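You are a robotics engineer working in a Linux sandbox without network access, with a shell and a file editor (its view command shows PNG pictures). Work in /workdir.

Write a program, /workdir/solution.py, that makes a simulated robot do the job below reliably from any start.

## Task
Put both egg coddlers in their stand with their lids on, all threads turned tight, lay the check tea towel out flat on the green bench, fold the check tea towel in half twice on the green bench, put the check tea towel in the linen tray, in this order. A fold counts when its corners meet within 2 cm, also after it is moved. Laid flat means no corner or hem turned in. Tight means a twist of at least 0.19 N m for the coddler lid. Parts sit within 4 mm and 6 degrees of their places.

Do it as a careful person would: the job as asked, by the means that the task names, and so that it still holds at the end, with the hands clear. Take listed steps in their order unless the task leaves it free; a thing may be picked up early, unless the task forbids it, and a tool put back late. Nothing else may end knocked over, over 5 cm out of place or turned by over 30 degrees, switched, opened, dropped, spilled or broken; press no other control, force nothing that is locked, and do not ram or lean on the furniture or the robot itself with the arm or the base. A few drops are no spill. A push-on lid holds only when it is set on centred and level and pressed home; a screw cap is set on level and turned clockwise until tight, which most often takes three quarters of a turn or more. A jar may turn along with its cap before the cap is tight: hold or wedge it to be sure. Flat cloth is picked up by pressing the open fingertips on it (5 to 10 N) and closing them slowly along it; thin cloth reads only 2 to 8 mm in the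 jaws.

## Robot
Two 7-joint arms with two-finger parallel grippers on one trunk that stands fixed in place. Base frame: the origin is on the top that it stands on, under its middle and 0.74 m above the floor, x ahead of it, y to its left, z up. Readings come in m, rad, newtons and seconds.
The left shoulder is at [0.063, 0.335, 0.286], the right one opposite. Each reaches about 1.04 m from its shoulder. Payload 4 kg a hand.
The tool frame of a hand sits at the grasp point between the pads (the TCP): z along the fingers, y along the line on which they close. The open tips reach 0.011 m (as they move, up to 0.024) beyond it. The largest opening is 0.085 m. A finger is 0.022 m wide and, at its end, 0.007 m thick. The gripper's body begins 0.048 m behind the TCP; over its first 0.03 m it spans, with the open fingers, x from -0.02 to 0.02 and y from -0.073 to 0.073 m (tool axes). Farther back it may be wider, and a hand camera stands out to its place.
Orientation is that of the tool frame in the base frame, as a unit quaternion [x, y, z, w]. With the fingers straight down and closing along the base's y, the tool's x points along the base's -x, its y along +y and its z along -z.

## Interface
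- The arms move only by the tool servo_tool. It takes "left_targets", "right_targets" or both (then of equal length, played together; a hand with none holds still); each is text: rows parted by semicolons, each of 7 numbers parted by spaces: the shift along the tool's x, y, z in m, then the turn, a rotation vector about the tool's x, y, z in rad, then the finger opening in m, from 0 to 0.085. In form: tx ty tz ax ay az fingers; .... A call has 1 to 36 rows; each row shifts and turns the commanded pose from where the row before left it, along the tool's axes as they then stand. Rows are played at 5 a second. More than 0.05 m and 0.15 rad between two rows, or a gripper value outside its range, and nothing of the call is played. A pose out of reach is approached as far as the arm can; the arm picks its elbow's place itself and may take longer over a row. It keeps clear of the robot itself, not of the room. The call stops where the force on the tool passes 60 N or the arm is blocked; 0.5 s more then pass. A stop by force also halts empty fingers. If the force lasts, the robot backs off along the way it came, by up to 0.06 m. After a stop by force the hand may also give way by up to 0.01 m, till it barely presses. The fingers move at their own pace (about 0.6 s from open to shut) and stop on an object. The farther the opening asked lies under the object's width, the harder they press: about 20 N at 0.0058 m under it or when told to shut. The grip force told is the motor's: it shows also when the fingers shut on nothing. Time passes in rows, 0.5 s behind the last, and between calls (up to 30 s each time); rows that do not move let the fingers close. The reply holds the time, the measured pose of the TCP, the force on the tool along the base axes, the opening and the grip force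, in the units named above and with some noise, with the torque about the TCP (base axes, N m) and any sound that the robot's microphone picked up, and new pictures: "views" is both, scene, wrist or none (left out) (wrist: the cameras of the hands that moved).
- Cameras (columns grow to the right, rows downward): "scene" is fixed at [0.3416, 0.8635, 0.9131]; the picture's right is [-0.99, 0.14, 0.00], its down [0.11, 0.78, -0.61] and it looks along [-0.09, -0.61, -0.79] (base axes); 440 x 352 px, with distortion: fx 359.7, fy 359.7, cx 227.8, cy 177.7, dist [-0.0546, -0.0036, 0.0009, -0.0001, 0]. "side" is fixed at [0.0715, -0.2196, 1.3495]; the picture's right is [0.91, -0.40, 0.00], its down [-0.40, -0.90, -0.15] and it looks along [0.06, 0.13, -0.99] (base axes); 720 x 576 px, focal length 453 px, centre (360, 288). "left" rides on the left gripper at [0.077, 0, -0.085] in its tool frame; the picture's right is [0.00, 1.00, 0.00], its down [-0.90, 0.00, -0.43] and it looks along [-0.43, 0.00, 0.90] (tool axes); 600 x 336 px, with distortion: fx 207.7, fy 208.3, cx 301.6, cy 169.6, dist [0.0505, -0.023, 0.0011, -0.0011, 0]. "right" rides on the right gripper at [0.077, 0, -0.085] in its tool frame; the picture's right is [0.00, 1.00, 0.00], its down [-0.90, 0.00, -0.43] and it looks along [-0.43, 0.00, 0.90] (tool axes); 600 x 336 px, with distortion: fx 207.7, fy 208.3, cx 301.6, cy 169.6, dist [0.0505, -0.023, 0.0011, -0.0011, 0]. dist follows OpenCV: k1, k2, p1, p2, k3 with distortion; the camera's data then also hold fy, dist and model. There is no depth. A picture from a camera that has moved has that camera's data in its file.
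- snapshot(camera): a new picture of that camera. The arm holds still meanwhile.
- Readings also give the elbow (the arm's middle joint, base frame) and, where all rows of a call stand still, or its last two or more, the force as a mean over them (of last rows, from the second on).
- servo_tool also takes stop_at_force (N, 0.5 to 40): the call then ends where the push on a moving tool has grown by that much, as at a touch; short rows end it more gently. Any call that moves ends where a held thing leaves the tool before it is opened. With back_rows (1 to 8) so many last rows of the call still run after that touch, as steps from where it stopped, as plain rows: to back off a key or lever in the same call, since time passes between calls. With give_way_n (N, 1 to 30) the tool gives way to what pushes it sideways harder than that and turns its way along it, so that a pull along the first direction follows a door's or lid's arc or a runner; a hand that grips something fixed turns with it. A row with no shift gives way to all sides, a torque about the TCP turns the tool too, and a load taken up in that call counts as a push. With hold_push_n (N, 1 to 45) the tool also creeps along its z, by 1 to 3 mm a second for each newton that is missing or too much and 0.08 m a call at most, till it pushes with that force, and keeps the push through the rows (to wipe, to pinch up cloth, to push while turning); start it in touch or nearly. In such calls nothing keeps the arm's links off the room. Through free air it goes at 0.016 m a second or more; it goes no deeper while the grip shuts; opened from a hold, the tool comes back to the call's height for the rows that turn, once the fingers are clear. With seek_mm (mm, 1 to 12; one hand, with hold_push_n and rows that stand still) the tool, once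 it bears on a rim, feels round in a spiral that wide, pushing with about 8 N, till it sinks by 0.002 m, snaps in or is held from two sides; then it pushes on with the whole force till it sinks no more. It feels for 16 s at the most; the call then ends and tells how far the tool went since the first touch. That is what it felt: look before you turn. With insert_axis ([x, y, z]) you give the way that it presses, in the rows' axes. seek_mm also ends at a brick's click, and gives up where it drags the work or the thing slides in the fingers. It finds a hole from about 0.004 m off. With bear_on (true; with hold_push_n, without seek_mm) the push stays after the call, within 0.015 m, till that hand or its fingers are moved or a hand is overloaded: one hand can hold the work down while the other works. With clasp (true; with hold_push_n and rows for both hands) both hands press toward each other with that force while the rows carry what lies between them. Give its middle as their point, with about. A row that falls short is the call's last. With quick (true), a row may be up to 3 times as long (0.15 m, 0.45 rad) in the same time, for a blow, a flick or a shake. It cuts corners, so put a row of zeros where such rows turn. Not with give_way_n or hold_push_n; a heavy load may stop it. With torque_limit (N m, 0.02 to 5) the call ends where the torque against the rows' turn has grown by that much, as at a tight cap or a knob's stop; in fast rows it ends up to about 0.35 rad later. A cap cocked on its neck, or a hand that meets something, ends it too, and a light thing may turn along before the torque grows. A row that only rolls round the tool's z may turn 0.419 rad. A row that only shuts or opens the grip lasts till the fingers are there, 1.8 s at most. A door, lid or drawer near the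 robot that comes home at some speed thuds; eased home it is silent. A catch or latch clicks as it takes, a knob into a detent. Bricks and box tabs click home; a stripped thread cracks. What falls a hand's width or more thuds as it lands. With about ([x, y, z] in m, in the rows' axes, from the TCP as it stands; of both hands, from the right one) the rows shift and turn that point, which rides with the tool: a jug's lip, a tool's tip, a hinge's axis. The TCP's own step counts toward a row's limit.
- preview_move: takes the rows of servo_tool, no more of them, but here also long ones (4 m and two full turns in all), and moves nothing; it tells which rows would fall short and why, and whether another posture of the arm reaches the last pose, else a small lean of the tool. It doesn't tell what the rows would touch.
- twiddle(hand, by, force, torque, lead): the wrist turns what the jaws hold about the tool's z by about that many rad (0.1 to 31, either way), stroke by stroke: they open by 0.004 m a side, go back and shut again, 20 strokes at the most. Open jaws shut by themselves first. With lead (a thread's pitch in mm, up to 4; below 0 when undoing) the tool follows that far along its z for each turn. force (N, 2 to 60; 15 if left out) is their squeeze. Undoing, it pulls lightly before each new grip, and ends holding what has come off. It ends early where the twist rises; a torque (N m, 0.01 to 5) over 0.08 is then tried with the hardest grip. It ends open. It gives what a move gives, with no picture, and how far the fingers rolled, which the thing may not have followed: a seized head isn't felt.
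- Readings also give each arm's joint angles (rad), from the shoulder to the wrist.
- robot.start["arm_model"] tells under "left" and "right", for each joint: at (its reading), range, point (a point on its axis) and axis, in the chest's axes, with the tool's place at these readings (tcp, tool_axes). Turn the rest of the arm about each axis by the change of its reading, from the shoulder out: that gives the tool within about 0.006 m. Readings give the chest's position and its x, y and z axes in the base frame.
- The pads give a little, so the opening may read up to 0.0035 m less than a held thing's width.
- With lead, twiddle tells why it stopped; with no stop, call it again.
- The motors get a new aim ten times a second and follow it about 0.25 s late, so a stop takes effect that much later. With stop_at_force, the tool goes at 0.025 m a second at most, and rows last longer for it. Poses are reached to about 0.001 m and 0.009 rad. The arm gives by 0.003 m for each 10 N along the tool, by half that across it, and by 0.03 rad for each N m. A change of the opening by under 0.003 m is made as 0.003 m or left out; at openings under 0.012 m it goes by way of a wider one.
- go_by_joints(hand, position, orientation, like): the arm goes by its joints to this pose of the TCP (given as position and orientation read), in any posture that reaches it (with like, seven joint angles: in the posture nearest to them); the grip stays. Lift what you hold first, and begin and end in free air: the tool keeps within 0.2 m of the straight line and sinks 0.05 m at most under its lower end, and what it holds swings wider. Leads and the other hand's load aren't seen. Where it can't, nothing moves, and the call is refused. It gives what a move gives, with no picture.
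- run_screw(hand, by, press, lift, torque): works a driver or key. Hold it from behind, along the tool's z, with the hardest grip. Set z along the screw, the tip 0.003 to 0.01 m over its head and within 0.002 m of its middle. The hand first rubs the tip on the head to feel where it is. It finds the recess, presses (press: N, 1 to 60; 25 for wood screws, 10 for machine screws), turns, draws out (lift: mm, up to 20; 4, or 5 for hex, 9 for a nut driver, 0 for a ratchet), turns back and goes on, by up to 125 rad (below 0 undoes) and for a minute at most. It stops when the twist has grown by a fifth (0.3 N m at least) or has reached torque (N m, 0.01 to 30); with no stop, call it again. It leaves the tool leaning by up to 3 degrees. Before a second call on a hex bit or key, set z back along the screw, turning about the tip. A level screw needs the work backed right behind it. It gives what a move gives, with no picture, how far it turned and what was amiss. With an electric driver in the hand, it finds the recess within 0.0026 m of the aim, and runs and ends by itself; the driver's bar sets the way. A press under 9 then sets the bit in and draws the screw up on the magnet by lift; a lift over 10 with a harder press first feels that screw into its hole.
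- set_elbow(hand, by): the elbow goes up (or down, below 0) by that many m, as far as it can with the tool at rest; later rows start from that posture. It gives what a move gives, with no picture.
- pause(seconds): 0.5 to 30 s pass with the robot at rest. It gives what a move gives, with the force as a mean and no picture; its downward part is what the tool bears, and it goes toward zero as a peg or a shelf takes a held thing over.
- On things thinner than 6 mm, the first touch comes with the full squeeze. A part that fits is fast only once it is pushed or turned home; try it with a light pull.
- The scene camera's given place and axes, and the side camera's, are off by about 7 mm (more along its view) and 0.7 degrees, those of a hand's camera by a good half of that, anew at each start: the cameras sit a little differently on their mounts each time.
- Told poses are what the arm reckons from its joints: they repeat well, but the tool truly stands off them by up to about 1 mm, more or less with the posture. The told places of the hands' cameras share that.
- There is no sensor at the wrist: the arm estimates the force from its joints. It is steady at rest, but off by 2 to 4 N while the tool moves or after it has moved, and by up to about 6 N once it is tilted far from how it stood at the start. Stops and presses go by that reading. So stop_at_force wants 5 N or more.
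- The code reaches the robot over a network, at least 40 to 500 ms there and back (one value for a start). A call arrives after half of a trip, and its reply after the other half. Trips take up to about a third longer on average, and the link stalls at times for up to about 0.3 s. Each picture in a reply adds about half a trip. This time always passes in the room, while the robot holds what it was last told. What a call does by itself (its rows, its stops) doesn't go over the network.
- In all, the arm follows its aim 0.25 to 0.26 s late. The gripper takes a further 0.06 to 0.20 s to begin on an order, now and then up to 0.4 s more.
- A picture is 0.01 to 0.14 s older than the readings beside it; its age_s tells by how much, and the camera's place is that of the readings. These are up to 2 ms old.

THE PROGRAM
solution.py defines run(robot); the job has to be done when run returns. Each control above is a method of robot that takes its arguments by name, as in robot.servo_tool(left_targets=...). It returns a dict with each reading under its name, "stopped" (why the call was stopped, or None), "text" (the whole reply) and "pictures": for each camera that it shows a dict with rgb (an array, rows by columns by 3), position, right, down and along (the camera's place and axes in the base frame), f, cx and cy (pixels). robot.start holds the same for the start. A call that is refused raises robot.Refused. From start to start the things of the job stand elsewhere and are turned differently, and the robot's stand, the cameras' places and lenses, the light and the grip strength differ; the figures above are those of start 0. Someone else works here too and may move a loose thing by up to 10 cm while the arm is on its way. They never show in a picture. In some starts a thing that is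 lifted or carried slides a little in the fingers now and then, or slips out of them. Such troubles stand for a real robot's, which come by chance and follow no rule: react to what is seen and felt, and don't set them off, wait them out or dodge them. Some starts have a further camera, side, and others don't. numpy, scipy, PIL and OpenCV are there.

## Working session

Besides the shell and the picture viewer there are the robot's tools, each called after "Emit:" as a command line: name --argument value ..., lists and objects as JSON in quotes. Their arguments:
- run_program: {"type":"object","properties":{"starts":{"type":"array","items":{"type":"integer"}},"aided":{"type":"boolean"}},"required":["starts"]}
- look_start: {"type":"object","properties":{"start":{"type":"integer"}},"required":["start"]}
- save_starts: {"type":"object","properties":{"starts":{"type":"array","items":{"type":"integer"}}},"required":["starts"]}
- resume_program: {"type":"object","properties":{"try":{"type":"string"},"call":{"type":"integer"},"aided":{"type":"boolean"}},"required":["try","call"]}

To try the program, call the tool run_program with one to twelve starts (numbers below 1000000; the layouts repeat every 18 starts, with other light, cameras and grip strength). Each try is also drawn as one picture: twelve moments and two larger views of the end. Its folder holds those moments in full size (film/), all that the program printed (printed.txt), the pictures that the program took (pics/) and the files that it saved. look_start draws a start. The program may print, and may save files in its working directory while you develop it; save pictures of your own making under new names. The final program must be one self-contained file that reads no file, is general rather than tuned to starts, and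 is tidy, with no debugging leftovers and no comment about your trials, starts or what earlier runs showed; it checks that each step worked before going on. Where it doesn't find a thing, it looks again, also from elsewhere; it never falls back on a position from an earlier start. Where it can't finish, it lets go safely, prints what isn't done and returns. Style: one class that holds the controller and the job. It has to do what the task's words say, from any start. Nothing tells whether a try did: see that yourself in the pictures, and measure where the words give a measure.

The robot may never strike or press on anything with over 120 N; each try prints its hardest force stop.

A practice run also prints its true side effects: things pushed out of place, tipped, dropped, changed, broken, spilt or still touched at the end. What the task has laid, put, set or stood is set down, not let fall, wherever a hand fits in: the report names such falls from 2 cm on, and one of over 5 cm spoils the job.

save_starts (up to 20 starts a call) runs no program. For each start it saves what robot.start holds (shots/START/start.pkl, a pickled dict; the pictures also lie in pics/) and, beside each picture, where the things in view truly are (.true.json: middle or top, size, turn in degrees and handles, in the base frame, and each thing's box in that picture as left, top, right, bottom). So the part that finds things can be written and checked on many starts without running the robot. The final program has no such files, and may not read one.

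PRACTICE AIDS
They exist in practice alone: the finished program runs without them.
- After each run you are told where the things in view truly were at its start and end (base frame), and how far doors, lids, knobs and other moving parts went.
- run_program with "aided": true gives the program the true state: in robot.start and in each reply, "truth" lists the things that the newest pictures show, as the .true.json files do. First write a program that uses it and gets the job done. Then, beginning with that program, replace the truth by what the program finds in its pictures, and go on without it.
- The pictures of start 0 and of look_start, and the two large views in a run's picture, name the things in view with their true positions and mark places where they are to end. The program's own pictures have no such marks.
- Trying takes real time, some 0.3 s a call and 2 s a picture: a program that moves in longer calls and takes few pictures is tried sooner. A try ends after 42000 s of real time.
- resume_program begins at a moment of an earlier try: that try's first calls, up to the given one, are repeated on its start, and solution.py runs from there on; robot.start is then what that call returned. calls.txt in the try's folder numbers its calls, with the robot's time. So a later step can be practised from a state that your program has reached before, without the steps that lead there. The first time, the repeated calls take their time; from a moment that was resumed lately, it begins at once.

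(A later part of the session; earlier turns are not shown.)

```bash
cd /workdir; cat src/40_seeing.py src/45_cloth.py
```

```text
    # ------------------------------------------------------------------ seeing the towel

    def map_towel(self, pictures, z=0.002):
        """Map where the towel lies, and how red it is there."""
        places = grid(0.0, self.bench["front"], -0.7, 0.7, FINE)
        views = np.array([self.from_above(picture, places, z, "pale", "warm") for picture in pictures])
        ranges = np.array([norm(places - picture["position"][:2]) for picture in pictures]) - views[:, 0]
        seen, pale, warm = np.take_along_axis(views * views[:, :1], ranges.argmin(0)[None, None], 0)[0]
        red = (warm > 0.3) & (pale > 0.6 * warm)
        cloth = ndimage.binary_closing((pale > 0.085) & ((warm < 0.5 * pale + 0.17) | red), iterations=2)
        solid = ndimage.binary_opening(cloth & (self.inside_bench(places) > 0.003), np.ones((7, 7)))
        solid = ndimage.binary_dilation(largest(solid, (pale > 0.12) & (warm > 0.04)), iterations=6, mask=cloth)
        self.towel = dict(origin=places[0, 0], cloth=np.float32(ndimage.binary_fill_holes(solid)),
                          warm=np.float32(warm), seen=np.float32(seen))
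        self.cloth = places[::4, ::4][self.towel["cloth"][::4, ::4] > 0]

    def towel_at(self, layer, places):
        cells = np.moveaxis(places - self.towel["origin"], -1, 0) / FINE
        return ndimage.map_coordinates(self.towel[layer], cells, order=1)

    def extent(self, places, direction, most=0.05):
        """How far the cloth goes on from these places."""
        line = places[..., None, :] + np.arange(0, most, 0.001)[:, None] * direction[..., None, :]
        return 0.001 * np.cumprod(self.towel_at("cloth", line) > 0.5, -1).sum(-1)

    def rim(self):
        """Points 4 mm apart round the towel, with the cloth on their left."""
        contours = cv2.findContours(np.uint8(self.towel["cloth"]), cv2.RETR_EXTERNAL, cv2.CHAIN_APPROX_NONE)[0]
        rim = self.towel["origin"] + FINE * max(contours, key=cv2.contourArea)[:, 0, ::-1]
        rim = ndimage.gaussian_filter1d(rim, 1, axis=0, mode="wrap")
        along = np.cumsum(norm(rim - np.roll(rim, 1, 0)))
        return np.stack([np.interp(np.arange(0, along[-1], 0.004), along, line, period=along[-1]) for line in rim.T], -1)

    def hems(self):
        """Nearly straight pieces of the rim that run along the pattern: their points, and which ends are corners."""
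        xx, xy, yy = (ndimage.gaussian_filter(self.towel["warm"], 1.5, order) for order in ((2, 0), (1, 1), (0, 2)))
        inner = ndimage.binary_erosion(self.towel["cloth"], iterations=4)
        self.towel["weave"] = ndimage.gaussian_filter(inner * (xx - yy + 2j * xy) ** 2, 7)
        rim = self.rim()
        count, onward = len(rim), unit(np.roll(rim, -3, 0) - np.roll(rim, 3, 0))
        weave = np.angle(self.towel_at("weave", rim + 0.012 * leftward(onward)))
        beyond = rim - 0.005 * leftward(onward)
        good = ((abs(wrap(4 * bearing(onward) - weave)) < 0.75) & (self.inside_bench(beyond) > 0.002)
                & (self.towel_at("seen", beyond) > 0.5) & (self.extent(rim + 0.004 * leftward(onward), leftward(onward)) > 0.03))
        steps = np.arange(1, min(count // 2, 125))
        ends = (np.arange(count)[:, None] + steps) % count
        chords = rim[ends] - rim[:, None]
        firm = ndimage.binary_opening(np.tile(good, 3), np.ones(6))[count:-count]
        poor = 0.004 * np.cumsum(~firm[ends], 1)
        fits = (firm[:, None] & firm[ends] & (0.004 * steps < 1.03 * norm(chords) + 0.012) & (poor < 0.3 * norm(chords))
                & ((unit(chords) * onward[:, None]).sum(-1) > 0.955) & ((unit(chords) * onward[ends]).sum(-1) > 0.955))
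        scores, hems = np.where(fits, norm(chords) - 0.5 * poor, 0), []
        while scores.max() > 0.1:
            first, step = np.unravel_index(np.argmax(scores), scores.shape)
            piece = (first + np.arange(step + 2)) % count
            corners = []
            for end, sense in ((piece[0], -1), (piece[-1], 1)):
                side = (end + sense * np.arange(7, 13)) % count
                corners.append(good[side].mean() > 0.6 and sense * (onward[side] @ leftward(onward[end])).mean() > 0.9)
            hems.append((rim[piece], corners))
            scores[np.isin(np.arange(count), piece)] = 0
            scores[np.cumsum(np.isin(ends, piece), 1) > 0] = 0
        return hems

    def outline(self):
        """Corners of the four straight sides that fit the towel, and how far its edge strays from them.

        They run from the near right corner to the far right, the far left and the near left one.
        """
        rim = self.rim()
        turn = wrap(4 * np.radians(cv2.minAreaRect(np.float32(1000 * rim))[2])) / 4
        normals, offsets = [], []
        for outward in heading(turn + np.pi / 2 * np.arange(-2, 2)):
            along, out = rim @ leftward(outward), rim @ outward
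            side = (out > out.max() - 0.03) & (along > along.min() + 0.03) & (along < along.max() - 0.03)
            slope, offset = np.polyfit(along[side], out[side], 1) if side.sum() > 5 else (0, out.max())
            normals.append(outward - slope * leftward(outward))
            offsets.append(offset + FINE / 2)
        normals, offsets = np.array(normals), np.array(offsets)
        corners = np.array([np.linalg.solve(normals[[i, i - 3]], offsets[[i, i - 3]]) for i in range(4)])
        stray = max(abs((rim @ normals.T - offsets).max(1)).max(), norm(rim[:, None] - corners).min(0).max())
        return corners, stray

    # ------------------------------------------------------------------ handling cloth with two hands

    def together(self, ways, step=0.03, **options):
        """Move the hands through their poses in step with each other, starting and ending gently."""
        for _ in range(4):
            rows = self.paced(ways, step, ease=True)
            stopped = self.play(rows, **options)
            if not stopped or "held thing" not in stopped:
                break
            done = np.argmin(sum(norm(path[:, :3] - self.pose(hand)[:3]) for hand, path in rows.items()))
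            ways = {hand: path[done:] for hand, path in rows.items()}
        if stopped and not options:
            raise RuntimeError(f"the hands were held up: {stopped}")

    def shared_room(self, paths, gap, skip=(), angles=None):
        """The least room for each pair of paths that the hands follow at the same time."""
        angles = angles or dict.fromkeys(HANDS)
        courses = {hand: self.follow(hand, paths[hand], angles[hand])[0] for hand in HANDS}
        return np.min([self.slack(hand, paths[hand], gap, skip, angles[hand], courses[other])
                       for hand, other in (HANDS, HANDS[::-1])], axis=0)

    def fly_both(self, goals, grip):
        """Take both empty hands through the air to their goals at once. False if no free way is found."""
        for count in (1, 40, 40):
            paths = {hand: self.routes(hand, self.pose(hand), np.tile(goals[hand], (count, 1)), 0.14, True)
                     for hand in HANDS}
            room = self.shared_room(paths, grip)
            best = np.argmax(np.minimum(room, 0.008))
            if room[best] > 0:
                self.play(self.paced({hand: paths[hand][best] for hand in HANDS}), dict.fromkeys(HANDS, grip))
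                return all(norm(self.pose(hand)[:3] - goals[hand][:3]) < 0.012 for hand in HANDS)
        return False

    def travel_both(self, goals, grip):
        """Bring both hands to their goals, if need be by way of a fresh posture."""
        if all(norm(self.pose(hand)[:3] - goals[hand][:3]) < 0.003 for hand in HANDS) and self.grip["left"] == grip:
            return
        for hand in HANDS:
            self.lift_elbow(hand, 0.05)
        if not self.fly_both(goals, grip):
            aside = {hand: self.rest(hand) for hand in HANDS}
            for hand in HANDS:
                aside[hand][3] = np.clip(self.twist(hand, self.pose(hand)), -2, 2)
            if not self.fly_both(aside, grip):
                self.play(self.paced({hand: at_height(self.pose(hand), max(self.pose(hand)[2], 0.2)) for hand in HANDS}))
            for hand in HANDS:
                ready = self.rest(hand)
                ready[3] = np.clip(self.twist(hand, goals[hand]), -2.4, 2.4)
                self.unwind(hand, ready)
            if not self.fly_both(goals, grip):
                raise RuntimeError("the hands find no free way")

    def lean(self, hand, tips, partner):
        """Poses that put the fingertips at these, leaning as little as it takes to give the wrist room."""
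        leans = grid(-0.7, 0.71, -0.7, 0.71, 0.05).reshape(-1, 2)
        poses = np.repeat(tips[:, None], len(leans), 1)
        poses[..., 4:] = leans
        along = tool_axes(poses)[..., 2]
        poses[..., :3] -= TIP * along
        poses[..., 2] += abs(np.sin(leans)) @ (0.011, 0.007)
        wrists = poses[..., :3] - TO_WRIST * along
        out = norm(wrists[..., :2] - self.base[hand])
        lacks = (0.26 - out, np.hypot(out, wrists[..., 2] - SHOULDER) - 0.7, 0.17 - norm(wrists[..., :2]),
                 (0.17 - norm(wrists[..., :2] - partner[:, None])) / 2)
        strains = np.maximum(lacks, 0).sum(0) + norm(leans * (0.08, 0.1)) + 10 * abs(leans[:, 1]) * (tips[:, 2:3] == 0)
        picks = [np.argmin(strains[0])]
        for strain in strains[1:]:
            picks.append(np.argmin(strain + 0.15 * norm(leans - leans[picks[-1]]) ** 2))
        return poses[np.arange(len(poses)), picks]

    def share_of(self, hand, stations, swivel):
        """A hand's path, four poses from station to station, while it is turned by swivel against the pair.

        A station is (x, y, z, turn, apart) of the middle between the fingertips; at turn 0 the hands are abreast.
        """
        stations = np.c_[stations, np.broadcast_to(swivel, len(stations))]
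        states = np.vstack([stations[0], blend(stations[:-1], stations[1:], 4).reshape(-1, 6)])
        aside = np.sign(self.base[hand][1]) * states[:, 4:5] / 2 * leftward(heading(states[:, 3]))
        tips = stance(states[:, :2] + aside, states[:, 2], states[:, 3] + states[:, 5])
        return self.lean(hand, tips, states[:, :2] - aside)

    @staticmethod
    def station(places, z=0.0):
        """The station of fingertips at these two places (left, right)."""
        line = places[0] - places[1]
        return np.r_[places.mean(0), z, wrap(bearing(line) - np.pi / 2), norm(line)]

    def plan_pair(self, places, closings, stations, skip=(), rise=(0, 0, 0.06)):
        """Paths that lift two pinches (left, right) to the first station, such that the others can follow."""
        first = self.station(places)
        lift = np.array([first, first + np.r_[rise, 0, 0], stations[0]])
        ups, downs = {}, {}
        for hand, closing, flips in zip(HANDS, closings, ([0, 0, 1, 1], [0, 1, 0, 1])):
            swivels = bearing(closing) - first[3] + np.array([0.5, -0.5]) * np.pi
            squared = swivels - wrap(4 * swivels) / 4
            ups[hand] = np.array([self.share_of(hand, lift, (a, a, b)) for a, b in zip(swivels, squared)])[flips]
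            downs[hand] = np.array([self.share_of(hand, stations, b) for b in squared])[flips]
        room, twist = np.inf, 0
        for paths in (ups, downs):
            angles = {hand: np.array([self.elbow_up(hand, path[0]) for path in paths[hand]]) for hand in HANDS}
            room = np.minimum(room, self.shared_room(paths, 0.02, skip, angles))
            twist += sum(abs(self.twist(hand, paths[hand])).max(1) for hand in HANDS)
        best = np.argmax(np.minimum(room, 0.012) - 0.0005 * twist * (room > 0.004))
        self.note("room %s twist %s" % (room, twist))
        return {hand: ups[hand][best] for hand in HANDS} if room[best] > 0 else None

    def pinching(self):
        return all(self.gap(hand) > 0.0012 for hand in HANDS)

    def apart(self):
        """The distance between the fingertips of the two hands."""
        left, right = (self.pose(hand)[:3] + TIP * tool_axes(self.pose(hand))[:, 2] for hand in HANDS)
        return norm(left - right)

    def press_along(self, rows, gaps, push, height=0.0):
        """Set the fingertips down, at this height, and keep them pressed on through the rows."""
        self.travel_both({hand: raised(path[0], 0.055) for hand, path in rows.items()}, gaps[0])
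        for hand in HANDS:
            self.lift_elbow(hand, 0.02)
        self.together({hand: raised(path[0], height + 0.001) for hand, path in rows.items()}, 0.025)
        self.play({hand: raised(path, self.pose(hand)[2] - path[0, 2]) for hand, path in rows.items()},
                  dict.fromkeys(HANDS, gaps), hold_push_n=push)
        self.note("pressed")

    def pinch(self, paths, width=0.035, push=13, inward=np.zeros(2), step=0.0):
        """Take the cloth at the start of the paths.

        Tips that both stand on the cloth gather its top layer, and under a hard push the next one too. To scoop
        up all layers at an edge, one tip waits on the cloth while the other, lower by step, comes inward.
        """
        gaps = np.r_[[width] * 5, np.arange(width, 0, -0.0037), 0, 0, 0]
        rolls = np.minimum(step / (gaps + 0.007), 0.2)
        rows = {}
        for hand, path in paths.items():
            rows[hand] = path[0] - stance(np.outer(gaps / 2 + TIP * rolls, inward))
            rows[hand][:, 5] = rolls * (leftward(heading(path[0, 3])) @ inward)
        self.press_along(rows, gaps, push, step / 2)

    def lift_off(self):
        self.play(self.paced({hand: raised(self.pose(hand), 0.09) for hand in HANDS}, 0.02))

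    def release(self):
        poses = {hand: np.tile(self.pose(hand), (4, 1)) for hand in HANDS}
        self.play(poses, dict.fromkeys(HANDS, [0.008, 0.016, 0.024, 0.024]))
        self.lift_off()

    def stretch(self):
        """Move the hands apart till the cloth that hangs between them is taut."""
        more = (LONG - 0.032 - self.apart()) / 2
        if more > 0.004:
            self.together({hand: self.pose(hand) + stance((0, side * more)) for hand, side in zip(HANDS, (1, -1))},
                          0.008, stop_at_force=7)

    def hang(self, paths, stretch=False, **grip):
        """Pinch the cloth and lift it along the paths. If a hand loses it, it is put back, and this is False."""
        self.pinch(paths, **grip)
        done = 1
        while self.pinching() and done < 9:
            self.together({hand: path[done:done + 4] for hand, path in paths.items()}, 0.03 if done > 1 else 0.02)
            done += 4
        if stretch and self.pinching():
            self.stretch()
        self.misses = 0 if self.pinching() else self.misses + 1
        if self.misses:
            self.together({hand: raised(path[done - 1::-1], 0.004) for hand, path in paths.items()})
            self.release()
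        return not self.misses

    def lay(self, stations):
        """Carry the hanging cloth through the stations and let go of it."""
        for hand in HANDS:
            self.lift_elbow(hand, 0.02)
        self.together({hand: self.share_of(hand, stations, self.pose(hand)[3] - stations[0, 3]) for hand in HANDS})
        self.note("laid")
        self.release()

    def drag(self, places, goals):
        """Slide a single layer over the bench with closed fingertips. False if that is out of reach."""
        stations = np.array([self.station(pair, 0.001) for pair in blend(places, goals, 2).swapaxes(0, 1)])
        stations = np.vstack([self.station(places, 0.001), stations])
        for swivel in (0, -np.pi / 2, np.pi / 2):
            paths = {hand: self.share_of(hand, stations, side * swivel)[None] for hand, side in zip(HANDS, (1, -1))}
            angles = {hand: self.elbow_up(hand, path[0, 0])[None] for hand, path in paths.items()}
            if self.shared_room(paths, 0, (), angles)[0] > 0:
                pace = np.clip(np.arange(-4, 10), 0, 8)
                self.press_along({hand: path[0, pace] for hand, path in paths.items()}, np.zeros(len(pace)), 8)
                self.lift_off()
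                return True
        return False

    def fetch(self):
        """With one hand, pick the towel up by its middle, wherever it lies, and put it in the lane."""
        depth = ndimage.distance_transform_edt(self.towel["cloth"])
        spots = self.towel["origin"] + FINE * self.chance.choice(np.argwhere(depth >= 0.6 * depth.max()), 12)
        hand = HANDS[int(spots[:, 1].mean() < 0)]
        self.park(HANDS[hand == "left"])
        self.travel(hand, stance(spots, 0.11, bearing(spots - self.base[hand]) + np.linspace(0, 1.5, 12)), grip=0.05)
        self.move(hand, at_height(self.pose(hand), 0.015), step=0.01, stop_at_force=6)
        self.roll(hand, 0, np.r_[[0.05] * 4, np.linspace(0.05, 0, 12), 0, 0], hold_push_n=13)
        over = stance((self.bench["front"] - 0.1, self.lane), 0.3)
        over[3] = bearing(over[:2] - self.base[hand])
        self.move(hand, self.routes(hand, self.pose(hand), over, 0.36), step=0.03)
        self.put_cloth_down()

    def put_cloth_down(self):
        """Lower the hands that are shut to the bench, well inside its edge, and open them there."""
        lows = {hand: at_height(self.pose(hand), 0.06) for hand in HANDS if self.grip[hand] == 0}
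        if lows:
            back = max(0, max(low[0] for low in lows.values()) - self.bench["front"] + 0.2)
            for hand, low in lows.items():
                lows[hand] = np.array([at_height(low, max(self.pose(hand)[2], 0.1)), low - stance((back, 0))])
            self.play(self.paced(lows, 0.03))
            for hand in lows:
                self.fingers(hand, 0.03)
                self.move(hand, raised(self.pose(hand), 0.1))
```

```bash
cd /workdir; cat src/50_towel.py src/90_run.py
```

```text
    # ------------------------------------------------------------------ the tray

    def view(self, height=0.43):
        """Pictures from both hands above the work, with the towel mapped from them."""
        middle = np.clip(self.lane, -0.06, 0.06)
        x = 0.31 if height > 0.35 else max(0.31, self.bench["front"] - 0.2)
        self.travel_both({hand: stance((x, middle + side * 0.14), height, 0, 0.17)
                          for hand, side in zip(HANDS, (1, -1))}, 0.042)
        pictures = [self.look(hand) for hand in HANDS]
        for picture in pictures:
            self.hide(picture, self.settled)
        self.map_towel(pictures)
        return pictures

    def see_tray(self):
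        for height in (0.43, 0.3):
            for tray in sorted(self.search("tray", self.view(height), 3), key=lambda tray: -tray["score"]):
                if tray["score"] > 0.15:
                    self.things = self.settled + [tray]
                    return tray
        raise RuntimeError("the tray cannot be found")

    def plan_slide(self, tray, at, turn):
        """The route to a grip on the tray's wall, and the path on which the hand then slides it."""
        states = np.vstack([np.r_[tray["at"], 0], np.r_[(tray["at"] + at) / 2, turn / 2], np.r_[at, turn]])
        states[1, 0] = max(states[1, 0], min(states[:, 0].max(), 0.29))
        states = np.vstack([states[0], blend(states[:-1], states[1:], 4).reshape(-1, 3)])
        yaws = tray["yaw"] + states[:, 2]
        for tilt in (0, -0.25, 0.25, -0.5, 0.5):
            slides = []
            for quarter in range(4):
                out = heading(yaws + quarter * np.pi / 2)
                wall = states[:, :2] + (TRAY[quarter % 2] - 0.0035) * out
                for flip in (-1, 1):
                    slides.append(stance(wall, 0.015 + 0.011 * abs(np.sin(tilt)), bearing(flip * leftward(out)), tilt))
            slides = np.array(slides)
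            slides[..., 3] = np.unwrap(slides[..., 3])
            slides[..., :3] -= TIP * tool_axes(slides)[..., 2]
            there = self.routes("right", self.pose("right"), slides[:, 0], 0.14)
            slides[..., 3] += there[:, -1, 3:4] - slides[:, :1, 3]
            room = self.slack("right", np.hstack([there, slides]), 0.03, (tray,))
            merit = 0.02 + 0.005 * (np.arange(8) // 2 % 2) - 0.006 * abs(self.twist("right", slides)).max(1)
            best = np.argmax(np.minimum(room, 0.012) + (room > 0.005) * merit)
            if room[best] > 0.002:
                return there[best], slides[best]
        return None

    def slide_tray(self, at, yaw, play=0.012):
        """Slide the tray along the bench by its wall, till it is seen to stand at this place."""
        for _ in range(5):
            tray = self.see_tray()
            turn = wrap(2 * (yaw - tray["yaw"])) / 2
            if norm(tray["at"] - at) < play and abs(turn) < 7 * play:
                return tray
            self.park("left")
            plan = self.planned("right", lambda: self.plan_slide(tray, at, turn))
            if plan is None:
                raise RuntimeError("no grip on the tray is in reach")
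            route, slide = plan
            self.go("right", np.vstack([route[:-5], raised(slide[0], 0.035)]), grip=0.03)
            if not self.move("right", slide[0], step=0.012, stop_at_force=12) and self.fingers("right", 0) > 0.003:
                self.note("tray", "right")
                self.tray_home = self.tray_home or dict(tray)
                self.play(self.paced({"right": slide}, 0.02, ease=True))
            self.fingers("right", 0.022)
            self.move("right", raised(self.pose("right"), 0.07))
        raise RuntimeError("the tray does not go where it should")

    def beside_stand(self, ys, wide, deep):
        """How far a strip of this size along the front edge, at each of these ys, stays from the stand."""
        posts = np.array([cylinder for thing in self.settled for cylinder in self.cylinders(thing)])
        aside = np.maximum(abs(posts[:, 1] - ys[:, None]) - wide / 2, 0)
        return (np.hypot(np.maximum(self.bench["front"] - deep - posts[:, 0], 0), aside) - posts[:, 2]).min(1)

    def clear_lane(self):
        """Choose the strip along the front edge on which the towel is spread, and part tray and towel."""
        lanes, right = np.arange(-0.25, 0.15, 0.005), self.bench["right"]
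        beside = lanes - LONG / 2 - 0.03 - TRAY[1]
        room = np.minimum(self.beside_stand(lanes, LONG, SHORT + 0.015), (beside - right - 0.03) / 2)
        best = np.argmax(np.minimum(room, 0.02) - 0.05 * abs(lanes))
        self.lane = lanes[best]
        tray = self.see_tray()
        if np.sum(self.inside_tray(tray, self.cloth) > 0.012) > 10:
            self.fetch()
            return
        if self.points(tray)[:, 1].max() > self.lane - LONG / 2 - 0.025:
            y = np.clip(right + 0.09, beside[best] - 0.03, beside[best])
            self.slide_tray(np.array([self.bench["front"] - 0.15, y]), 0, 0.02)
        self.lane_clear = True

    @staticmethod
    def inside_tray(tray, places):
        """How far these places lie inside the tray's outer edge."""
        axes = heading(tray["yaw"] + np.array([0, np.pi / 2]))
        return (TRAY - abs((places - tray["at"]) @ axes.T)).min(-1)

    # ------------------------------------------------------------------ the towel

    def middle(self, wide, deep, aim=0.0):
        """The y nearest to aim for a strip of this size between the tray and the stand."""
        ys = np.linspace(self.lane - max(LONG - wide, 0) / 2, max(self.lane, aim), 50)
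        return ys[np.argmax(np.minimum(self.beside_stand(ys, wide, deep), 0.02) - 0.05 * abs(ys - aim))]

    def over_edge(self, length, apart, end, y):
        """Stations that let cloth of this length hang, then draw it in over the bench's front edge."""
        front, high = self.bench["front"], length + 0.025
        return np.array([(x, y, z, 0, apart) for x, z in (
            (front - 0.15, high), (front + 0.045, high - 0.01), (front + 0.06, high / 2), (front + 0.045, 0.073),
            (front - 0.02, 0.048), (end + 0.03, 0.028), (end, 0.02), (end, 0.005))])

    def draw_in(self, apart):
        """Stations that lay the towel out behind an edge that is held this far apart."""
        front, length = self.bench["front"], (SHORT if apart > SHORT else LONG) - BITE
        wide = max(apart + 0.03, SHORT)
        for end in np.linspace(max(front - 0.02 - length, 0.18), front - SHORT + 0.02, 6):
            y = self.middle(wide, front - end + BITE)
            if y > self.lane - 0.01 and self.beside_stand(np.array([y]), wide, front - end + BITE)[0] > 0.01:
                break
        return self.over_edge(length, apart, end, y)

    def lay_away(self, apart):
        """Stations that lay the towel out away from the robot, till the held hem hangs over the front edge."""
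        start = max(self.bench["front"] - 0.335, 0.18)
        return np.array([(start + ahead, self.lane, z, 0, apart) for ahead, z in (
            (0, 0.31), (0.1, 0.26), (0.22, 0.17), (0.305, 0.075), (0.365, 0.04), (0.37, 0.01))])

    def draw_out(self, places, closings, way):
        """Hang the towel from two places, stretch it and lay it that way. False if they are out of reach."""
        paths = self.plan_pair(places, closings, way(norm(places[0] - places[1])))
        if paths and self.hang(paths, stretch=True):
            self.lay(way(self.apart() - 0.003))
        return bool(paths)

    def shake_out(self):
        """Draw out a towel that shows no hem by two places far apart, rather on its free far side."""
        depth = ndimage.distance_transform_edt(self.towel["cloth"]) * FINE
        ring = self.towel["origin"] + FINE * np.argwhere(abs(depth - min(0.028, depth.max() / 2)) < FINE)
        ring = ring[np.min([norm(ring - base) for base in self.base.values()], 0) > 0.22]
        ways = heading(self.chance.uniform(-1.2, 1.2, (12, 1)) + np.array([1, -1]) * self.chance.uniform(1, np.pi / 2))
        pairs = ring[np.argmax(ways @ ring.T, -1)] if len(ring) else []
        for places in sorted(pairs, key=lambda pair: -norm(pair[0] - pair[1])):
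            line = places[0] - places[1]
            if norm(line) > 0.1 and self.draw_out(places, [leftward(unit(line))] * 2, self.draw_in):
                return
        self.fetch()

    def hem_grips(self, hem, corners):
        """Where to pinch a hem near its two ends, and the ways into the cloth there."""
        places, inwards = [], []
        for piece, corner, sense in zip((hem[9::-1], hem[-10:]), corners, (-1, 1)):
            onward = unit(piece[-2] - piece[0])
            inward = sense * leftward(onward)
            place = piece[-3] + (BITE - 0.001) * inward
            beyond = self.extent(place - 0.01 * inward, onward) - 0.018 if corner else 0
            places.append(place + (beyond - self.misses % 3 * (0.006 if corner else 0.02)) * onward)
            inwards.append(inward)
        return np.array(places), np.array(inwards)

    @staticmethod
    def whole(hem, corners):
        """Whether this is one of the long hems, from corner to corner."""
        return all(corners) and norm(hem[0] - hem[-1]) > LONG - 0.055

    def lay_by_hem(self, hem, corners):
        """Draw the towel out by a hem. False if that is out of reach.

        A hem that is drawn in ends up rolled. So a whole long one is laid away, to hang free over the edge.
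        """
        places, inwards = self.hem_grips(hem, corners)
        facing = abs(self.station(places)[3])
        return (facing > 1.1 and self.whole(hem, corners) and self.draw_out(places[::-1], inwards[::-1], self.lay_away)
                or facing < 2 and self.draw_out(places, inwards, self.draw_in)
                or facing > 1.1 and self.draw_out(places[::-1], inwards[::-1], self.draw_in))

    def promise(self, candidate):
        """How much drawing the towel out by this hem is likely to help. The near one was held last."""
        hem, corners = candidate
        _, _, _, facing, length = self.station(hem[[0, -1]])
        return (length + 0.02 * sum(corners) + 0.1 * self.whole(hem, corners) - 0.12 * (abs(facing) < 0.5)
                + 0.02 * (abs(facing) < 2) + self.chance.uniform(0, 0.03 + 0.03 * self.misses))

    def pull_in(self):
        """Pull a towel that lies flat, but hangs over the front edge, onto the bench. False if it does not."""
        corners = self.outline()[0]
        near, front = corners[[3, 0]], self.bench["front"]
        along = unit(near[0] - near[1])
        if (corners[1:3, 0].min() < front - 0.01 or near[:, 0].min() < front - SHORT - 0.005 or along[1] < 0.96
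                or abs(norm(near[0] - near[1]) - LONG) > 0.03):
            return False
        for inset in (0.03, 0.05, 0.08):
            places = near + np.outer((-inset, inset), along) - 0.03 * leftward(along)
            goals = np.array([(front - SHORT + 0.015, self.lane + side * (LONG / 2 - inset + 0.002)) for side in (1, -1)])
            if self.drag(places, goals):
                return True
        return False

    def measures(self, wide, deep, play):
        """Whether the towel lies as a clean rectangle of this size along y and x."""
        corners, stray = self.outline()
        sides = norm(corners - np.roll(corners, -1, 0)) - (deep, wide, deep, wide)
        self.note("sides %s stray %.4f" % (sides, stray))
        return stray < 0.012 and abs(sides - 0.003).max() < play

    def spread(self):
        """Do what brings the towel a step nearer to lying flat."""
        hems = sorted((hem for hem in self.hems() if len(hem[0]) > 42), key=self.promise, reverse=True)
        if not self.pull_in() and not any(self.lay_by_hem(*hem) for hem in hems):
            self.shake_out()

    def fold(self, length, aim, lead, **grip):
        """Lift the towel by its middle line, and draw it in so that one half trails on the other.

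        The upper half takes the shorter way round the fingers, so the grip is shifted toward it by lead.
        """
        corners = self.outline()[0]
        ends = (corners[[0, 1]] + corners[[3, 2]]) / 2
        along = unit(ends[1] - ends[0])
        places = ends + np.outer((1, -1), (0.02 + 0.004 * self.misses) * along)
        apart = norm(places[1] - places[0])
        stations = self.over_edge(length / 2, apart, self.bench["front"] - 0.02 - length / 2,
                                  self.middle(apart + 0.07, length / 2 + 0.04, aim))
        for order in (-1, 1) if ends[0, 1] > -0.02 else (1, -1):
            if paths := self.plan_pair(places[::order] + order * lead * leftward(along), [leftward(along)] * 2, stations):
                if self.hang(paths, **grip):
                    self.lay(stations)
                return
        self.shake_out()

    def plan_stow(self, tray):
        """Grips on the towel's last fold, the way into the cloth there, and the stations over the tray's rim."""
        ends = self.outline()[0][[3, 0]]
        along = unit(ends[1] - ends[0])
        inward = leftward(along)
        places = ends + np.outer((1, -1), (0.021 + 0.004 * self.misses) * along) + 0.038 * inward
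        across = heading(wrap(2 * tray["yaw"]) / 2 + np.pi / 2)
        pair = tray["at"] + np.outer((1, -1), leftward(across)) * norm(places[0] - places[1]) / 2
        stations = np.array([self.station(pair + aside * across, z) for aside, z in (
            (0.15, 0.15), (0.135, 0.135), (0.09, 0.1), (0.03, 0.06), (-0.03, 0.035), (-0.055, 0.025), (-0.055, 0.014))])
        return self.plan_pair(places, [inward] * 2, stations, (*self.find("tray"), tray), (0.03, 0, 0.13)), inward, stations

    def stow(self):
        """Bring the tray beside the folded towel, hang the towel by its last fold and draw it in over the rim."""
        beside = self.cloth[:, 1].min() - TRAY[1] - 0.028
        for x in sorted(np.arange(0.3, self.bench["front"] - 0.14, 0.03), key=lambda x: abs(x - 0.38)):
            if self.plan_stow(dict(at=np.array([x, beside]), yaw=0.0))[0]:
                tray = self.slide_tray(np.array([x, beside]), 0)
                self.lane_clear = False
                self.view(0.28)
                paths, inward, stations = self.plan_stow(tray)
                if paths and self.measures(LONG / 2, SHORT / 2, 0.013):
                    if self.hang(paths, width=0.05, push=20, inward=inward, step=0.005):
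                        self.lay(stations)
                    return
        self.fetch()

    def stowed(self):
        """Whether the towel lies inside the tray, still folded."""
        tray = self.see_tray()
        return self.inside_tray(tray, self.cloth).min() > 0.004 and self.measures(SHORT / 2 - 0.007, LONG / 2, 0.017)

    def towel_step(self):
        """Look at the towel, and do the next thing that it needs. Returns False if there is nothing left to do.

        folds counts the folds since it lay flat. What does not come out cleanly is spread out anew.
        """
        if self.folds is None:
            if not self.lane_clear:
                self.clear_lane()
                return True
            self.view()
            if len(self.cloth) == 0:
                raise RuntimeError("the towel cannot be found")
            if self.measures(LONG, SHORT, 0.013):
                self.folds = 1
                self.fold(LONG, 0.0, 0.001, push=18)
            else:
                self.spread()
            return True
        self.view(0.28)
        if self.measures(SHORT, LONG / 2, 0.012):
            self.folds = 2
            self.fold(SHORT, 0.08, 0.0045, width=0.05, push=28)
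        elif self.folds == 2 and self.measures(LONG / 2, SHORT / 2, 0.012):
            self.stow()
        elif self.folds == 2 and self.stowed():
            return False
        else:
            self.folds = None
        return True

    def do_towel(self):
        troubles = 0
        for _ in range(70):
            try:
                if not self.towel_step():
                    return
            except RuntimeError as trouble:
                print(f"Trying again: {trouble}.")
                self.put_cloth_down()
                troubles += 1
                if troubles % 3 == 0:
                    self.folds, self.lane_clear = None, False
        raise RuntimeError("the towel keeps going wrong")

    def return_tray(self):
        if self.tray_home:
            self.slide_tray(self.tray_home["at"], self.tray_home["yaw"])

    # ------------------------------------------------------------------ the job

    def run(self):
        steps = [(self.get_ready, "looking round"), (self.do_coddlers, "closing the coddlers and standing them in their stand"),
                 (self.do_towel, "spreading and folding the towel and putting it in the tray"),
                 (self.return_tray, "putting the tray back")]
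        try:
            while steps:
                steps[0][0]()
                steps.pop(0)
        except RuntimeError as trouble:
            print(f"Stopped, because {trouble}. Not done: {'; '.join(what for _, what in steps)}.")
        for hand in HANDS:
            try:
                self.park(hand)
            except RuntimeError as trouble:
                print(f"The {hand} hand stays where it is: {trouble}.")


def run(robot):
    Job(robot).run()
```

```bash
cd /workdir; cat src/30_coddlers.py; cat dev/devbase.py dev/y1.py dev/y2.py dev/y3.py dev/v1.py
```

```text
    # ------------------------------------------------------------------ the coddlers

    @staticmethod
    def cylinders(thing):
        """Upright cylinders that cover a thing."""
        at, kind = thing["at"], thing["kind"]
        if kind == "stand":
            return [(*(at + side * WELL * heading(thing["yaw"])), 0.038, 0.02) for side in (-1, 0, 1)]
        if kind == "tray":
            along, across = heading(thing["yaw"]), heading(thing["yaw"] + np.pi / 2)
            return [(*(at + a * along + b * across), 0.05, 0.03)
                    for a in np.linspace(-0.095, 0.095, 5) for b in np.linspace(-0.065, 0.065, 4)]
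        z = thing["z"]
        return [(*at, radius, z + top) for radius, top in BULK[kind]]

    @staticmethod
    def grips(kind, at, z, tilt):
        """Poses all round in which the pads meet a jar's belly or a lid's knob."""
        yaw = np.linspace(-np.pi, np.pi, 24, endpoint=False)
        width, tips = GRIPS[kind]
        pad = tip_reach(width) - 0.009
        height = z + tips + 0.009 * np.cos(tilt) + 0.011 * abs(np.sin(tilt))
        poses = stance(at, height, yaw, tilt)
        poses[:, :3] -= pad * tool_axes(poses)[..., 2]
        return poses

    def plan_carry(self, thing, to, z, onto=()):
        """The route to a grip on a thing that also lets the hand set it down at to, on height z."""
        kind, skip = thing["kind"], (thing, *onto)
        for tilt in (0, -0.3, 0.35, -0.45, 0.5, -0.6, 0.65, 0.8):
            takes, puts = self.grips(kind, thing["at"], thing["z"], tilt), self.grips(kind, to, z, tilt)
            there = self.routes("left", self.pose("left"), takes, 0.17)
            room = self.slack("left", there, GRIPS[kind][0] + 0.028, (thing,))
            room -= 0.002 * abs(there[:, -1, 3] - there[:, 0, 3]) * (room > 0.02)
            for best in np.argsort(-room)[:4]:
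                if room[best] > 0.004:
                    angles = self.follow("left", there[best:best + 1])[0][0, -1]
                    onward = self.routes("left", there[best, -1], puts, 0.17)
                    if self.slack("left", onward, GRIPS[kind][0] + 0.012, skip, angles).max() > 0.004:
                        return there[best]
        return None

    def take(self, thing, plan, centred=False):
        """Grip a thing after a look at it from close above. plan() gives the route to the grip."""
        width = GRIPS[thing["kind"]][0]
        path, expected = self.planned("left", plan), thing["at"]
        if path is None:
            raise RuntimeError(f"no grip on the {thing['kind']} is in reach")
        grip = path[-1].copy()
        self.go("left", np.vstack([path[:-5], raised(grip, 0.07)]), grip=OPEN)
        self.locate(dict(thing) if centred else thing, self.look("left"))
        grip[:2] += thing["at"] - expected
        self.go("left", raised(grip, 0.035), grip=width + 0.026)
        if self.move("left", grip, step=0.015, stop_at_force=14):
            raise RuntimeError(f"the hand met something beside the {thing['kind']}")
        self.shut_on(thing)
        self.taken = thing, grip

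    def holds(self, thing):
        return abs(self.gap("left") - GRIPS[thing["kind"]][0]) < 0.004

    def shut_on(self, thing):
        for _ in range(3):
            self.fingers("left", 0)
            if self.holds(thing):
                return
            self.note("gap off")
        raise RuntimeError(f"the grip on the {thing['kind']} failed")

    def bear(self, way, **options):
        """Move with a thing in the hand, which has to stay there."""
        stopped = self.move("left", way, **options)
        if not self.holds(self.taken[0]):
            raise RuntimeError(f"the {self.taken[0]['kind']} slipped out of the fingers")
        return stopped

    def low_route(self, puts, onto, short, extra):
        """A path to one of these poses on which the held thing keeps just clear of what is under it."""
        thing, here = self.taken[0], self.pose("left")
        stops = puts - stance(short * heading(puts[:, 3]))
        arcs = self.routes("left", here, stops, 0)[:, 2:-5]
        bulge = np.sin(np.linspace(0, np.pi, arcs.shape[1]))[:, None] * (arcs[..., :2] - self.base["left"])
        arcs = np.vstack([arcs + size * stance(bulge) for size in (0, -0.2, 0.2, 0.4)])
        ends = np.tile(puts, (4, 1))
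        ends[:, 3] = arcs[:, -1, 3]
        paths = np.concatenate([arcs, blend(arcs[:, -1], ends, 3)], 1)
        ground = np.array([c for one in self.things if one is not thing for c in self.cylinders(one)]
                          + [(*place, 0.01, 0.06) for place in self.cloth[::5]])
        middles = paths[..., :2] + 0.017 * tool_axes(paths)[..., :2, 2]
        under = np.where(norm(middles[..., None, :] - ground[:, :2]) < ground[:, 2] + 0.04, ground[:, 3] + 0.013, 0.008)
        ramps = norm(middles[:, None] - middles[:, :, None])
        foot = (under.max(-1)[:, None] - np.maximum(ramps - 0.015, 0)).max(-1) + extra
        paths[..., 2] = foot + self.grips(thing["kind"], (0, 0), 0, here[4])[0, 2]
        paths = np.concatenate([paths, blend(paths[:, -1], ends, 3)], 1)
        room = self.slack("left", paths, GRIPS[thing["kind"]][0] + 0.014, (thing, onto))
        room = np.minimum(room, self.inside_bench(paths).min(1))
        effort = foot.mean(1) + 0.002 * abs(paths[:, -1, 3] - paths[:, 0, 3])
        best = np.argmax(np.where(room > 0, np.minimum(room, 0.02) - effort, -1))
        return paths[best] if room[best] > 0 else None

    def carry(self, place, z, onto=None):
        """Bring the held thing above place(), on top of onto. Returns the pose that sets it down."""
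        thing, expected = self.taken[0], place()
        puts = self.grips(thing["kind"], expected, z, self.pose("left")[4])
        options = ((short, extra) for extra in (0, 0.03, 0.07) for short in ((0.06, 0) if onto else (0,)))
        path = next((path for path in (self.low_route(puts, onto, *option) for option in options)
                     if path is not None), None)
        if path is None:
            raise RuntimeError(f"there is no way to carry the {thing['kind']}")
        self.bear(path[:-6], step=0.02)
        shift = np.zeros(6)
        if onto:
            here = self.pose("left")
            level = self.grips(thing["kind"], (0, 0), 0, here[4])[0, 2]
            self.locate(onto, self.look("left"), dict(thing, at=here[:2], z=here[2] - level))
            shift[:2] = place() - expected
        self.bear(path[-6:-3] + shift, step=0.02)
        return path[-1] + shift

    def set_down(self, pose):
        """Lower the held thing till it stands at this pose. Where it meets a rim, feel round for the way in."""
        along, across = heading(pose[3]), heading(pose[3] + np.pi / 2)
        for ahead, aside in FEEL:
            there = pose + stance(ahead * along + aside * across)
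            self.bear([at_height(self.pose("left"), pose[2] + 0.018), raised(there, 0.018)], step=0.02)
            self.bear(raised(there, -0.012), step=0.004, stop_at_force=6)
            if self.pose("left")[2] - pose[2] > 0.003:
                self.note("rim %.4f" % (self.pose("left")[2] - pose[2]))
                self.roll("left", [0] * 5, 0, hold_push_n=9)
            high = self.pose("left")[2] - pose[2]
            self.note("set down %.4f" % high)
            if high < -0.009:
                break
            if high < 0.003:
                return
        raise RuntimeError(f"the {self.taken[0]['kind']} does not go into its place")

    def let_go(self):
        self.fingers("left", min(self.gap("left") + 0.014, OPEN))
        self.taken = None
        self.move("left", raised(self.pose("left"), 0.06))

    def screwing_room(self, thing, at):
        """Room for the upright hand to turn either way on a coddler at this place."""
        middle = self.grips("coddler", at, 0, 0)[0]
        middle[3] = bearing(at - self.base["left"])
        sweeps = blend(middle, middle + stance((0, 0), 0, (SWEEP / 2, -SWEEP / 2)), 12)
        return self.slack("left", sweeps, 0.05, (thing,), self.elbow_up("left", middle)).min()

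    def work_place(self, jar):
        """Where a lid can be screwed on this jar: where it stands, or else the nearest free place."""
        places = np.vstack([jar["at"], grid(0.0, 0.6, -0.1, 0.8, 0.02).reshape(-1, 2)])
        others = np.array([c for thing in self.things if thing is not jar for c in self.cylinders(thing)])
        free = np.min([(norm(places[:, None] - others[:, :2]) - others[:, 2]).min(1), self.inside_bench(places),
                       norm(places[:, None] - self.cloth).min(1), norm(places - self.base["left"]) - 0.23], axis=0)
        free[0] += 0.03
        fit = (free > 0.07) & (norm(places - self.base["left"]) < 0.55)
        for place in sorted(places[fit], key=lambda place: norm(place - jar["at"]))[:20]:
            if self.screwing_room(jar, place) > 0.005:
                return place
        raise RuntimeError("there is no free place to screw a lid on")

    def make_room_to_screw(self, jar):
        place = self.work_place(jar)
        if norm(place - jar["at"]) > 0:
            self.take(jar, lambda: self.plan_carry(jar, place, 0))
            self.set_down(self.carry(lambda: place, 0))
            jar.update(at=place, z=0.0)
            self.let_go()

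    def put_lid_on(self, jar, lid):
        """Set a lid on the jar's collar. The two count as one coddler from then on."""
        self.take(lid, lambda: self.plan_carry(lid, jar["at"], LID_RESTS, (jar,)))
        self.set_down(self.carry(lambda: jar["at"], LID_RESTS, jar))
        self.things = [thing for thing in self.things if thing is not lid]
        jar["kind"] = "coddler"
        self.let_go()

    def regrip(self, coddler, turns):
        """Let go of the knob and grip it again after each of these turns. Crossed grips centre it."""
        grip = self.grips("coddler", self.pose("left")[:2], 0.004, 0)[0]
        for turn in turns:
            grip[3] = self.pose("left")[3]
            self.fingers("left", 0.05)
            self.move("left", grip)
            steps = int(abs(turn) / 0.38) + 1
            self.roll("left", [-turn / steps] * steps, 0.05)
            self.shut_on(coddler)
        coddler["at"] = self.pose("left")[:2]

    def screw_stroke(self, sweep, push):
        """Turn the lid under a push that keeps the jar from turning. Returns the hand's last height."""
        self.roll("left", [0] * 5, 0, hold_push_n=push)
        stopped = self.roll("left", [0.3] * round(sweep / 0.3), 0, hold_push_n=push)
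        self.note("turned")
        height = self.pose("left")[2]
        self.roll("left", [0] * 4, 0, hold_push_n=4)
        return np.nan if stopped else height

    def screw_lid(self, coddler):
        """Turn the lid till it is down on its seat and a further stroke takes it no deeper."""
        def plan():
            pose = self.grips("coddler", coddler["at"], 0.006, 0)[0]
            pose[3] = outward + SWEEP / 2 - np.pi / 2
            return self.pick_route("left", pose[None], 0.16, 0.05, (coddler,))

        outward = bearing(coddler["at"] - self.base["left"])
        self.take(coddler, plan, centred=True)
        self.taken = None
        self.regrip(coddler, [np.pi / 2])
        self.screw_stroke(SWEEP, 20)
        heights = [1.0]
        for sweep in [SWEEP] + [SWEEP / 2] * 6:
            back = sweep - SWEEP / 2 - wrap(self.pose("left")[3] - outward)
            self.regrip(coddler, [back - np.pi / 2, np.pi / 2])
            heights.append(self.screw_stroke(sweep, 43))
            if heights[-1] < SEATED and np.nanmin(heights[:-1]) - heights[-1] < 0.0004:
                self.regrip(coddler, [np.pi / 2, np.pi / 2])
                self.note("centred")
                self.let_go()
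                return
        raise RuntimeError("a lid does not go tight")

    def put_in_stand(self, coddler):
        stand = self.find("stand")[0]
        free = [index for index, well in enumerate(self.wells())
                if all(norm(one["at"] - well) > 0.02 for one in self.find("coddler"))]
        index = min(free, key=lambda index: norm(self.wells()[index] - self.base["left"]))
        self.take(coddler, lambda: self.plan_carry(coddler, self.wells()[index], WELL_FLOOR), centred=True)
        self.set_down(self.carry(lambda: self.wells()[index], WELL_FLOOR, stand))
        coddler.update(at=self.wells()[index], z=WELL_FLOOR)
        self.settled = [stand] + [one for one in self.find("coddler") if one["z"] > 0]
        self.let_go()

    def coddler_step(self):
        """Do the next thing that the coddlers need. Returns False if there is nothing left to do."""
        loose = [one for one in self.find("coddler") if one["z"] == 0]
        if loose:
            self.make_room_to_screw(loose[0])
            self.screw_lid(loose[0])
            self.put_in_stand(loose[0])
        elif self.find("jar"):
            jar = max(self.find("jar"), key=lambda thing: norm(thing["at"] - self.base["left"]))
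            self.make_room_to_screw(jar)
            self.put_lid_on(jar, min(self.find("lid"), key=lambda thing: norm(thing["at"] - jar["at"])))
        else:
            return False
        return True

    def put_back(self):
        """After a mishap: set what is in the hand back where it came from, and get clear."""
        if self.taken and self.holds(self.taken[0]):
            here, grip = self.pose("left"), self.taken[1]
            if norm(here[:2] - grip[:2]) > 0.01:
                path = self.low_route(grip[None], None, 0, 0)
                self.move("left", self.routes("left", here, grip, 0.2)[:-1] if path is None else path[:-1], step=0.02)
            self.move("left", raised(grip, -0.012), step=0.004, stop_at_force=6)
        self.taken = None
        self.fingers("left", min(self.gap("left") + 0.014, OPEN))
        here = self.pose("left")
        self.move("left", at_height(here, max(here[2], 0.17)))

    def do_coddlers(self):
        for _ in range(10):
            try:
                self.survey()
                while self.coddler_step():
                    pass
                return
            except RuntimeError as trouble:
                print(f"Trying again: {trouble}.")
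                self.put_back()
        raise RuntimeError("the coddlers keep going wrong")


# ======================= DEV =======================
import builtins, pickle, traceback
np.set_printoptions(precision=4, suppress=True, linewidth=200)
_log=open('log.txt','w')
def log(*a): builtins.print(*a,file=_log,flush=True)
def print(*a): log('PRINT',*a); builtins.print(*[str(x)[:90] for x in a])
class DevJob(Job):
    def __init__(s,robot):
        s.truth=robot.start.get('truth'); s.npic=0; s.ncall=0
        Job.__init__(s,robot)
        s.layout=None
    def call(s,control,**a):
        r=Job.call(s,control,**a); s.ncall+=1
        if r.get('truth'):
            names={t['name'] for t in r['truth']}
            s.truth=r['truth']+[t for t in (s.truth or []) if t['name'] not in names]
        if r.get('stopped'): log('  [%d] stopped:'%s.ncall,r['stopped'][:110])
        return r
    def true(s,name): return [t for t in s.truth or [] if t['name']==name]
    def look(s,hand,tag=''):
        p=Job.look(s,hand); s.npic+=1
        q={k:v for k,v in p.items() if k in('rgb','position','right','down','along','f','fy','cx','cy','dist','hand','gap','angles','gaps')}
        q['truth']=s.truth; q['tag']=tag; q['pose']=s.pose(hand); q['call']=s.ncall
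        pickle.dump(q,open('look%03d.pkl'%s.npic,'wb')); return p
    def note(s,tag,hand='left'):
        r=s.now; p=s.pose(hand); extra=''
        if s.truth and s.true('egg coddler'):
            a,b=[min(s.true(n),key=lambda t:norm(np.array(t['centre'][:2])-p[:2])) for n in('egg coddler','coddler lid')]
            extra='jar %s %s lid %s tilt %s rel %d'%(a['centre'],a.get('tilt'),b['centre'],b.get('tilt'),(a['yaw']-b['yaw'])%360)
        log('[%d] %.0fs'%(s.ncall,r['time_s']),tag,p,'gap',r[hand+'_finger_gap'],r[hand+'_grip_force'],'F',r[hand+'_wrist_force'],'Mz',r[hand+'_moment'][2],extra)
    def errors(s,things):
        out=[]
        for t in things:
            n={'jar':'egg coddler','coddler':'egg coddler','lid':'coddler lid','stand':'coddler stand','tray':'dry tray'}[t['kind']]
            c=[np.array((u.get('centre') or u['top'])[:2]) for u in s.true(n)]
            if c: out.append('%s %s (%.2f)'%(t['kind'],np.round(1000*min((t['at']-x for x in c),key=norm),1),t.get('score',0)))
        return ' '.join(out)
    def locate(s,thing,picture,*a):
        try: Job.locate(s,thing,picture,*a)
        finally: log('  [%d] locate pic %d'%(s.ncall,s.npic),s.errors([dict(thing,score=s.fit(dict(thing),[picture]))]))
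    def sort_out(s,pictures):
        Job.sort_out(s,pictures); log('[%d] survey'%s.ncall,s.bench,s.errors(s.things))
    def calibrate(s,pictures):
        Job.calibrate(s,pictures); log('calibrated',len(pictures),s.mount[pictures[0]['hand']]*1000)
    def main(s): pass
def run(robot):
    job=Experiment(robot)
    try: job.main()
    except Exception: log(traceback.format_exc()); builtins.print('FAILED',traceback.format_exc()[-200:])
class Towel(DevJob):
    LIMIT=99
    def know(s):
        K={'egg coddler':'jar','coddler lid':'lid','coddler stand':'stand','dry tray':'tray'}
        s.things=[dict(kind=K[t['name']],at=np.array((t.get('centre') or t['top'])[:2]),z=0.0,yaw=np.radians(t['yaw']+90)) for t in s.truth if t['name'] in K]
        s.settled=[t for t in s.things if t['kind']!='tray']
    def state(s):
        t=s.true('check tea towel')
        if not t: return ''
        t=t[0]; c=np.array(t['own_corners'])
        return '%s open %s top %s'%(str(np.round(1000*c).astype(int).tolist()).replace(', ',','),t.get('lies_open'),t.get('top_z'))
    def scene(s,tag):
        r=s.call('snapshot',camera='scene'); s.nsc=getattr(s,'nsc',0)+1
        cv2.imwrite('sc%02d_%s.png'%(s.nsc,tag),r['pictures']['scene']['rgb'][:,:,::-1])
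    def note(s,tag,hand='left'):
        if not s.towel: return DevJob.note(s,tag,hand)
        if tag[:4] in('room','side'): return log('  ',tag)
        log('[%d] %.0fs'%(s.ncall,s.now['time_s']),tag,*['%s %.4f F%s'%(s.pose(h).round(3),s.gap(h),np.round(s.now[h+'_wrist_force'])) for h in HANDS])
    def view(s,height=0.43):
        p=Job.view(s,height); log('[%d] %.0fs VIEW pics %d'%(s.ncall,s.now['time_s'],s.npic),s.state())
        pickle.dump(dict(bench=s.bench,mount=s.mount,settled=s.settled,lane=s.lane,tray_home=s.tray_home),open('state.pkl','wb')); return p
    def hems(s):
        h=Job.hems(s); log('   hems',[(int(100*norm(r[0]-r[-1])+2),int(c[0]),int(c[1])) for r,c in h])
        s.rounds=getattr(s,'rounds',0)+1
        if s.rounds>s.LIMIT: raise SystemError('limit')
        return h
    def lay_by_hem(s,row,c): log('  ACT hem',int(100*norm(row[0]-row[-1])+2),'c%d'%sum(c),row[0],row[-1]); return Job.lay_by_hem(s,row,c)
    def shake_out(s): log('  ACT shake'); Job.shake_out(s)
    def drag(s,*a): log('  ACT drag'); return Job.drag(s,*a)
    def lay_away(s,*a): log('  away'); return Job.lay_away(s,*a)
    def fold(s,n,*a,**k): log('  ACT fold%d'%(1+(n<.4))); Job.fold(s,n,*a,**k)
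    def fetch(s): log('  ACT fetch'); Job.fetch(s)
    def stow(s): log('  ACT stow'); Job.stow(s)
    def lay(s,p): s.note('hang'); s.scene('hang'); return Job.lay(s,p)
    def unwind(s,h,p): log('   unwind',h); Job.unwind(s,h,p)
    def see_tray(s):
        t=Job.see_tray(s); u=s.true('dry tray'); log('   tray',t['at'],np.degrees(wrap(2*t['yaw'])/2).round(1),s.errors([t]),u and (u[0]['yaw']+180)%180-90); return t
    def clear_lane(s): Job.clear_lane(s); log('lane',s.lane,s.bench)
class Experiment(Towel):
    LIMIT=9
    def main(s):
        s.know(); s.get_ready(); s.do_towel(); s.return_tray()
class Experiment(Towel):
    LIMIT=10
    def main(s):
        s.run(); log('END',s.now['time_s'],s.state())
"""sheet of the views of a run: python3 dev/v1.py RUN start..."""
exec(open('/workdir/dev/t7.py').read().split("if __name__")[0])
import re
def views(d):
    st=pickle.load(open(f'/workdir/runs/{d}/state.pkl','rb')); n=int(d.split('start')[1]); j=job(n); j.bench=st['bench']; j.mount=st['mount']; j.settled=st['settled']; j.lane=st['lane']
    txt=open(f'/workdir/runs/{d}/log.txt').read(); out=[]
    parts=re.split(r'VIEW pics (\d+)',txt)
    for k,rest in zip(parts[1::2],parts[2::2]):
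        acts=re.findall(r'ACT (\w+ ?\d*)',rest); o=re.search(r'open (\S+)',rest)
        out.append((int(k),'+'.join(a.replace(' ','') for a in acts),o and o.group(1),'sides' in rest or 'ACT stow' in rest or 'ACT stow' in txt[:txt.index('VIEW pics '+k)]))
    def load(k):
        pics=[j.develop(pickle.load(open(f'/workdir/runs/{d}/look%03d.pkl'%i,'rb'))) for i in (k-1,k)]
        for p in pics: j.hide(p,j.settled)
        j.map_towel(pics); return pics
    return j,out,load
def show(j,pics,box=None,cell=0.0027,marks=True):
    box=box or (j.bench['front']-.47,j.bench['front']+.01,j.lane-.27,j.lane+.27)
    P=grid(*box,cell); ims=[];D=[]
    for l in pics:
        px=j.project(l,np.dstack([P,np.full(P.shape[:2],0.002)])); ims.append(sample(l['rgb'],px)); D.append(norm(P-l['position'][:2])-(sample(l['seen'],px)>0.99))
    im=np.take_along_axis(np.array(ims),np.argmin(D,0)[None,...,None],0)[0].copy(); U=lambda p:tuple(map(int,((p[:2]-P[0,0])/cell)[::-1].round()))
    if not marks: return im
    m=np.uint8(j.towel_at('cloth',P)>0.5); cv2.drawContours(im,cv2.findContours(m,0,1)[0],-1,(0,90,0),1)
    for row,cs in j.hems():
        cv2.polylines(im,[np.int32([U(d) for d in row])],False,(0,0,255),2); cv2.putText(im,'%d'%(100*norm(row[0]-row[-1])+2),U(row[len(row)//2]),0,0.45,(0,0,0),1)
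        for d,k in zip(row[[0,-1]],cs):
            if k: cv2.circle(im,U(d),5,(255,255,0),1)
    return im
if __name__=='__main__':
    ims=[];lab=[]
    for n in sys.argv[2:]:
        j,out,load=views(f'{sys.argv[1]}_start{n}')
        for k,a,o,use in out:
            if use: ims.append(show(j,load(k))); lab.append(f'{n} p{k} {o} {a}'[:24])
    sheet(ims,8,labels=lab)
```

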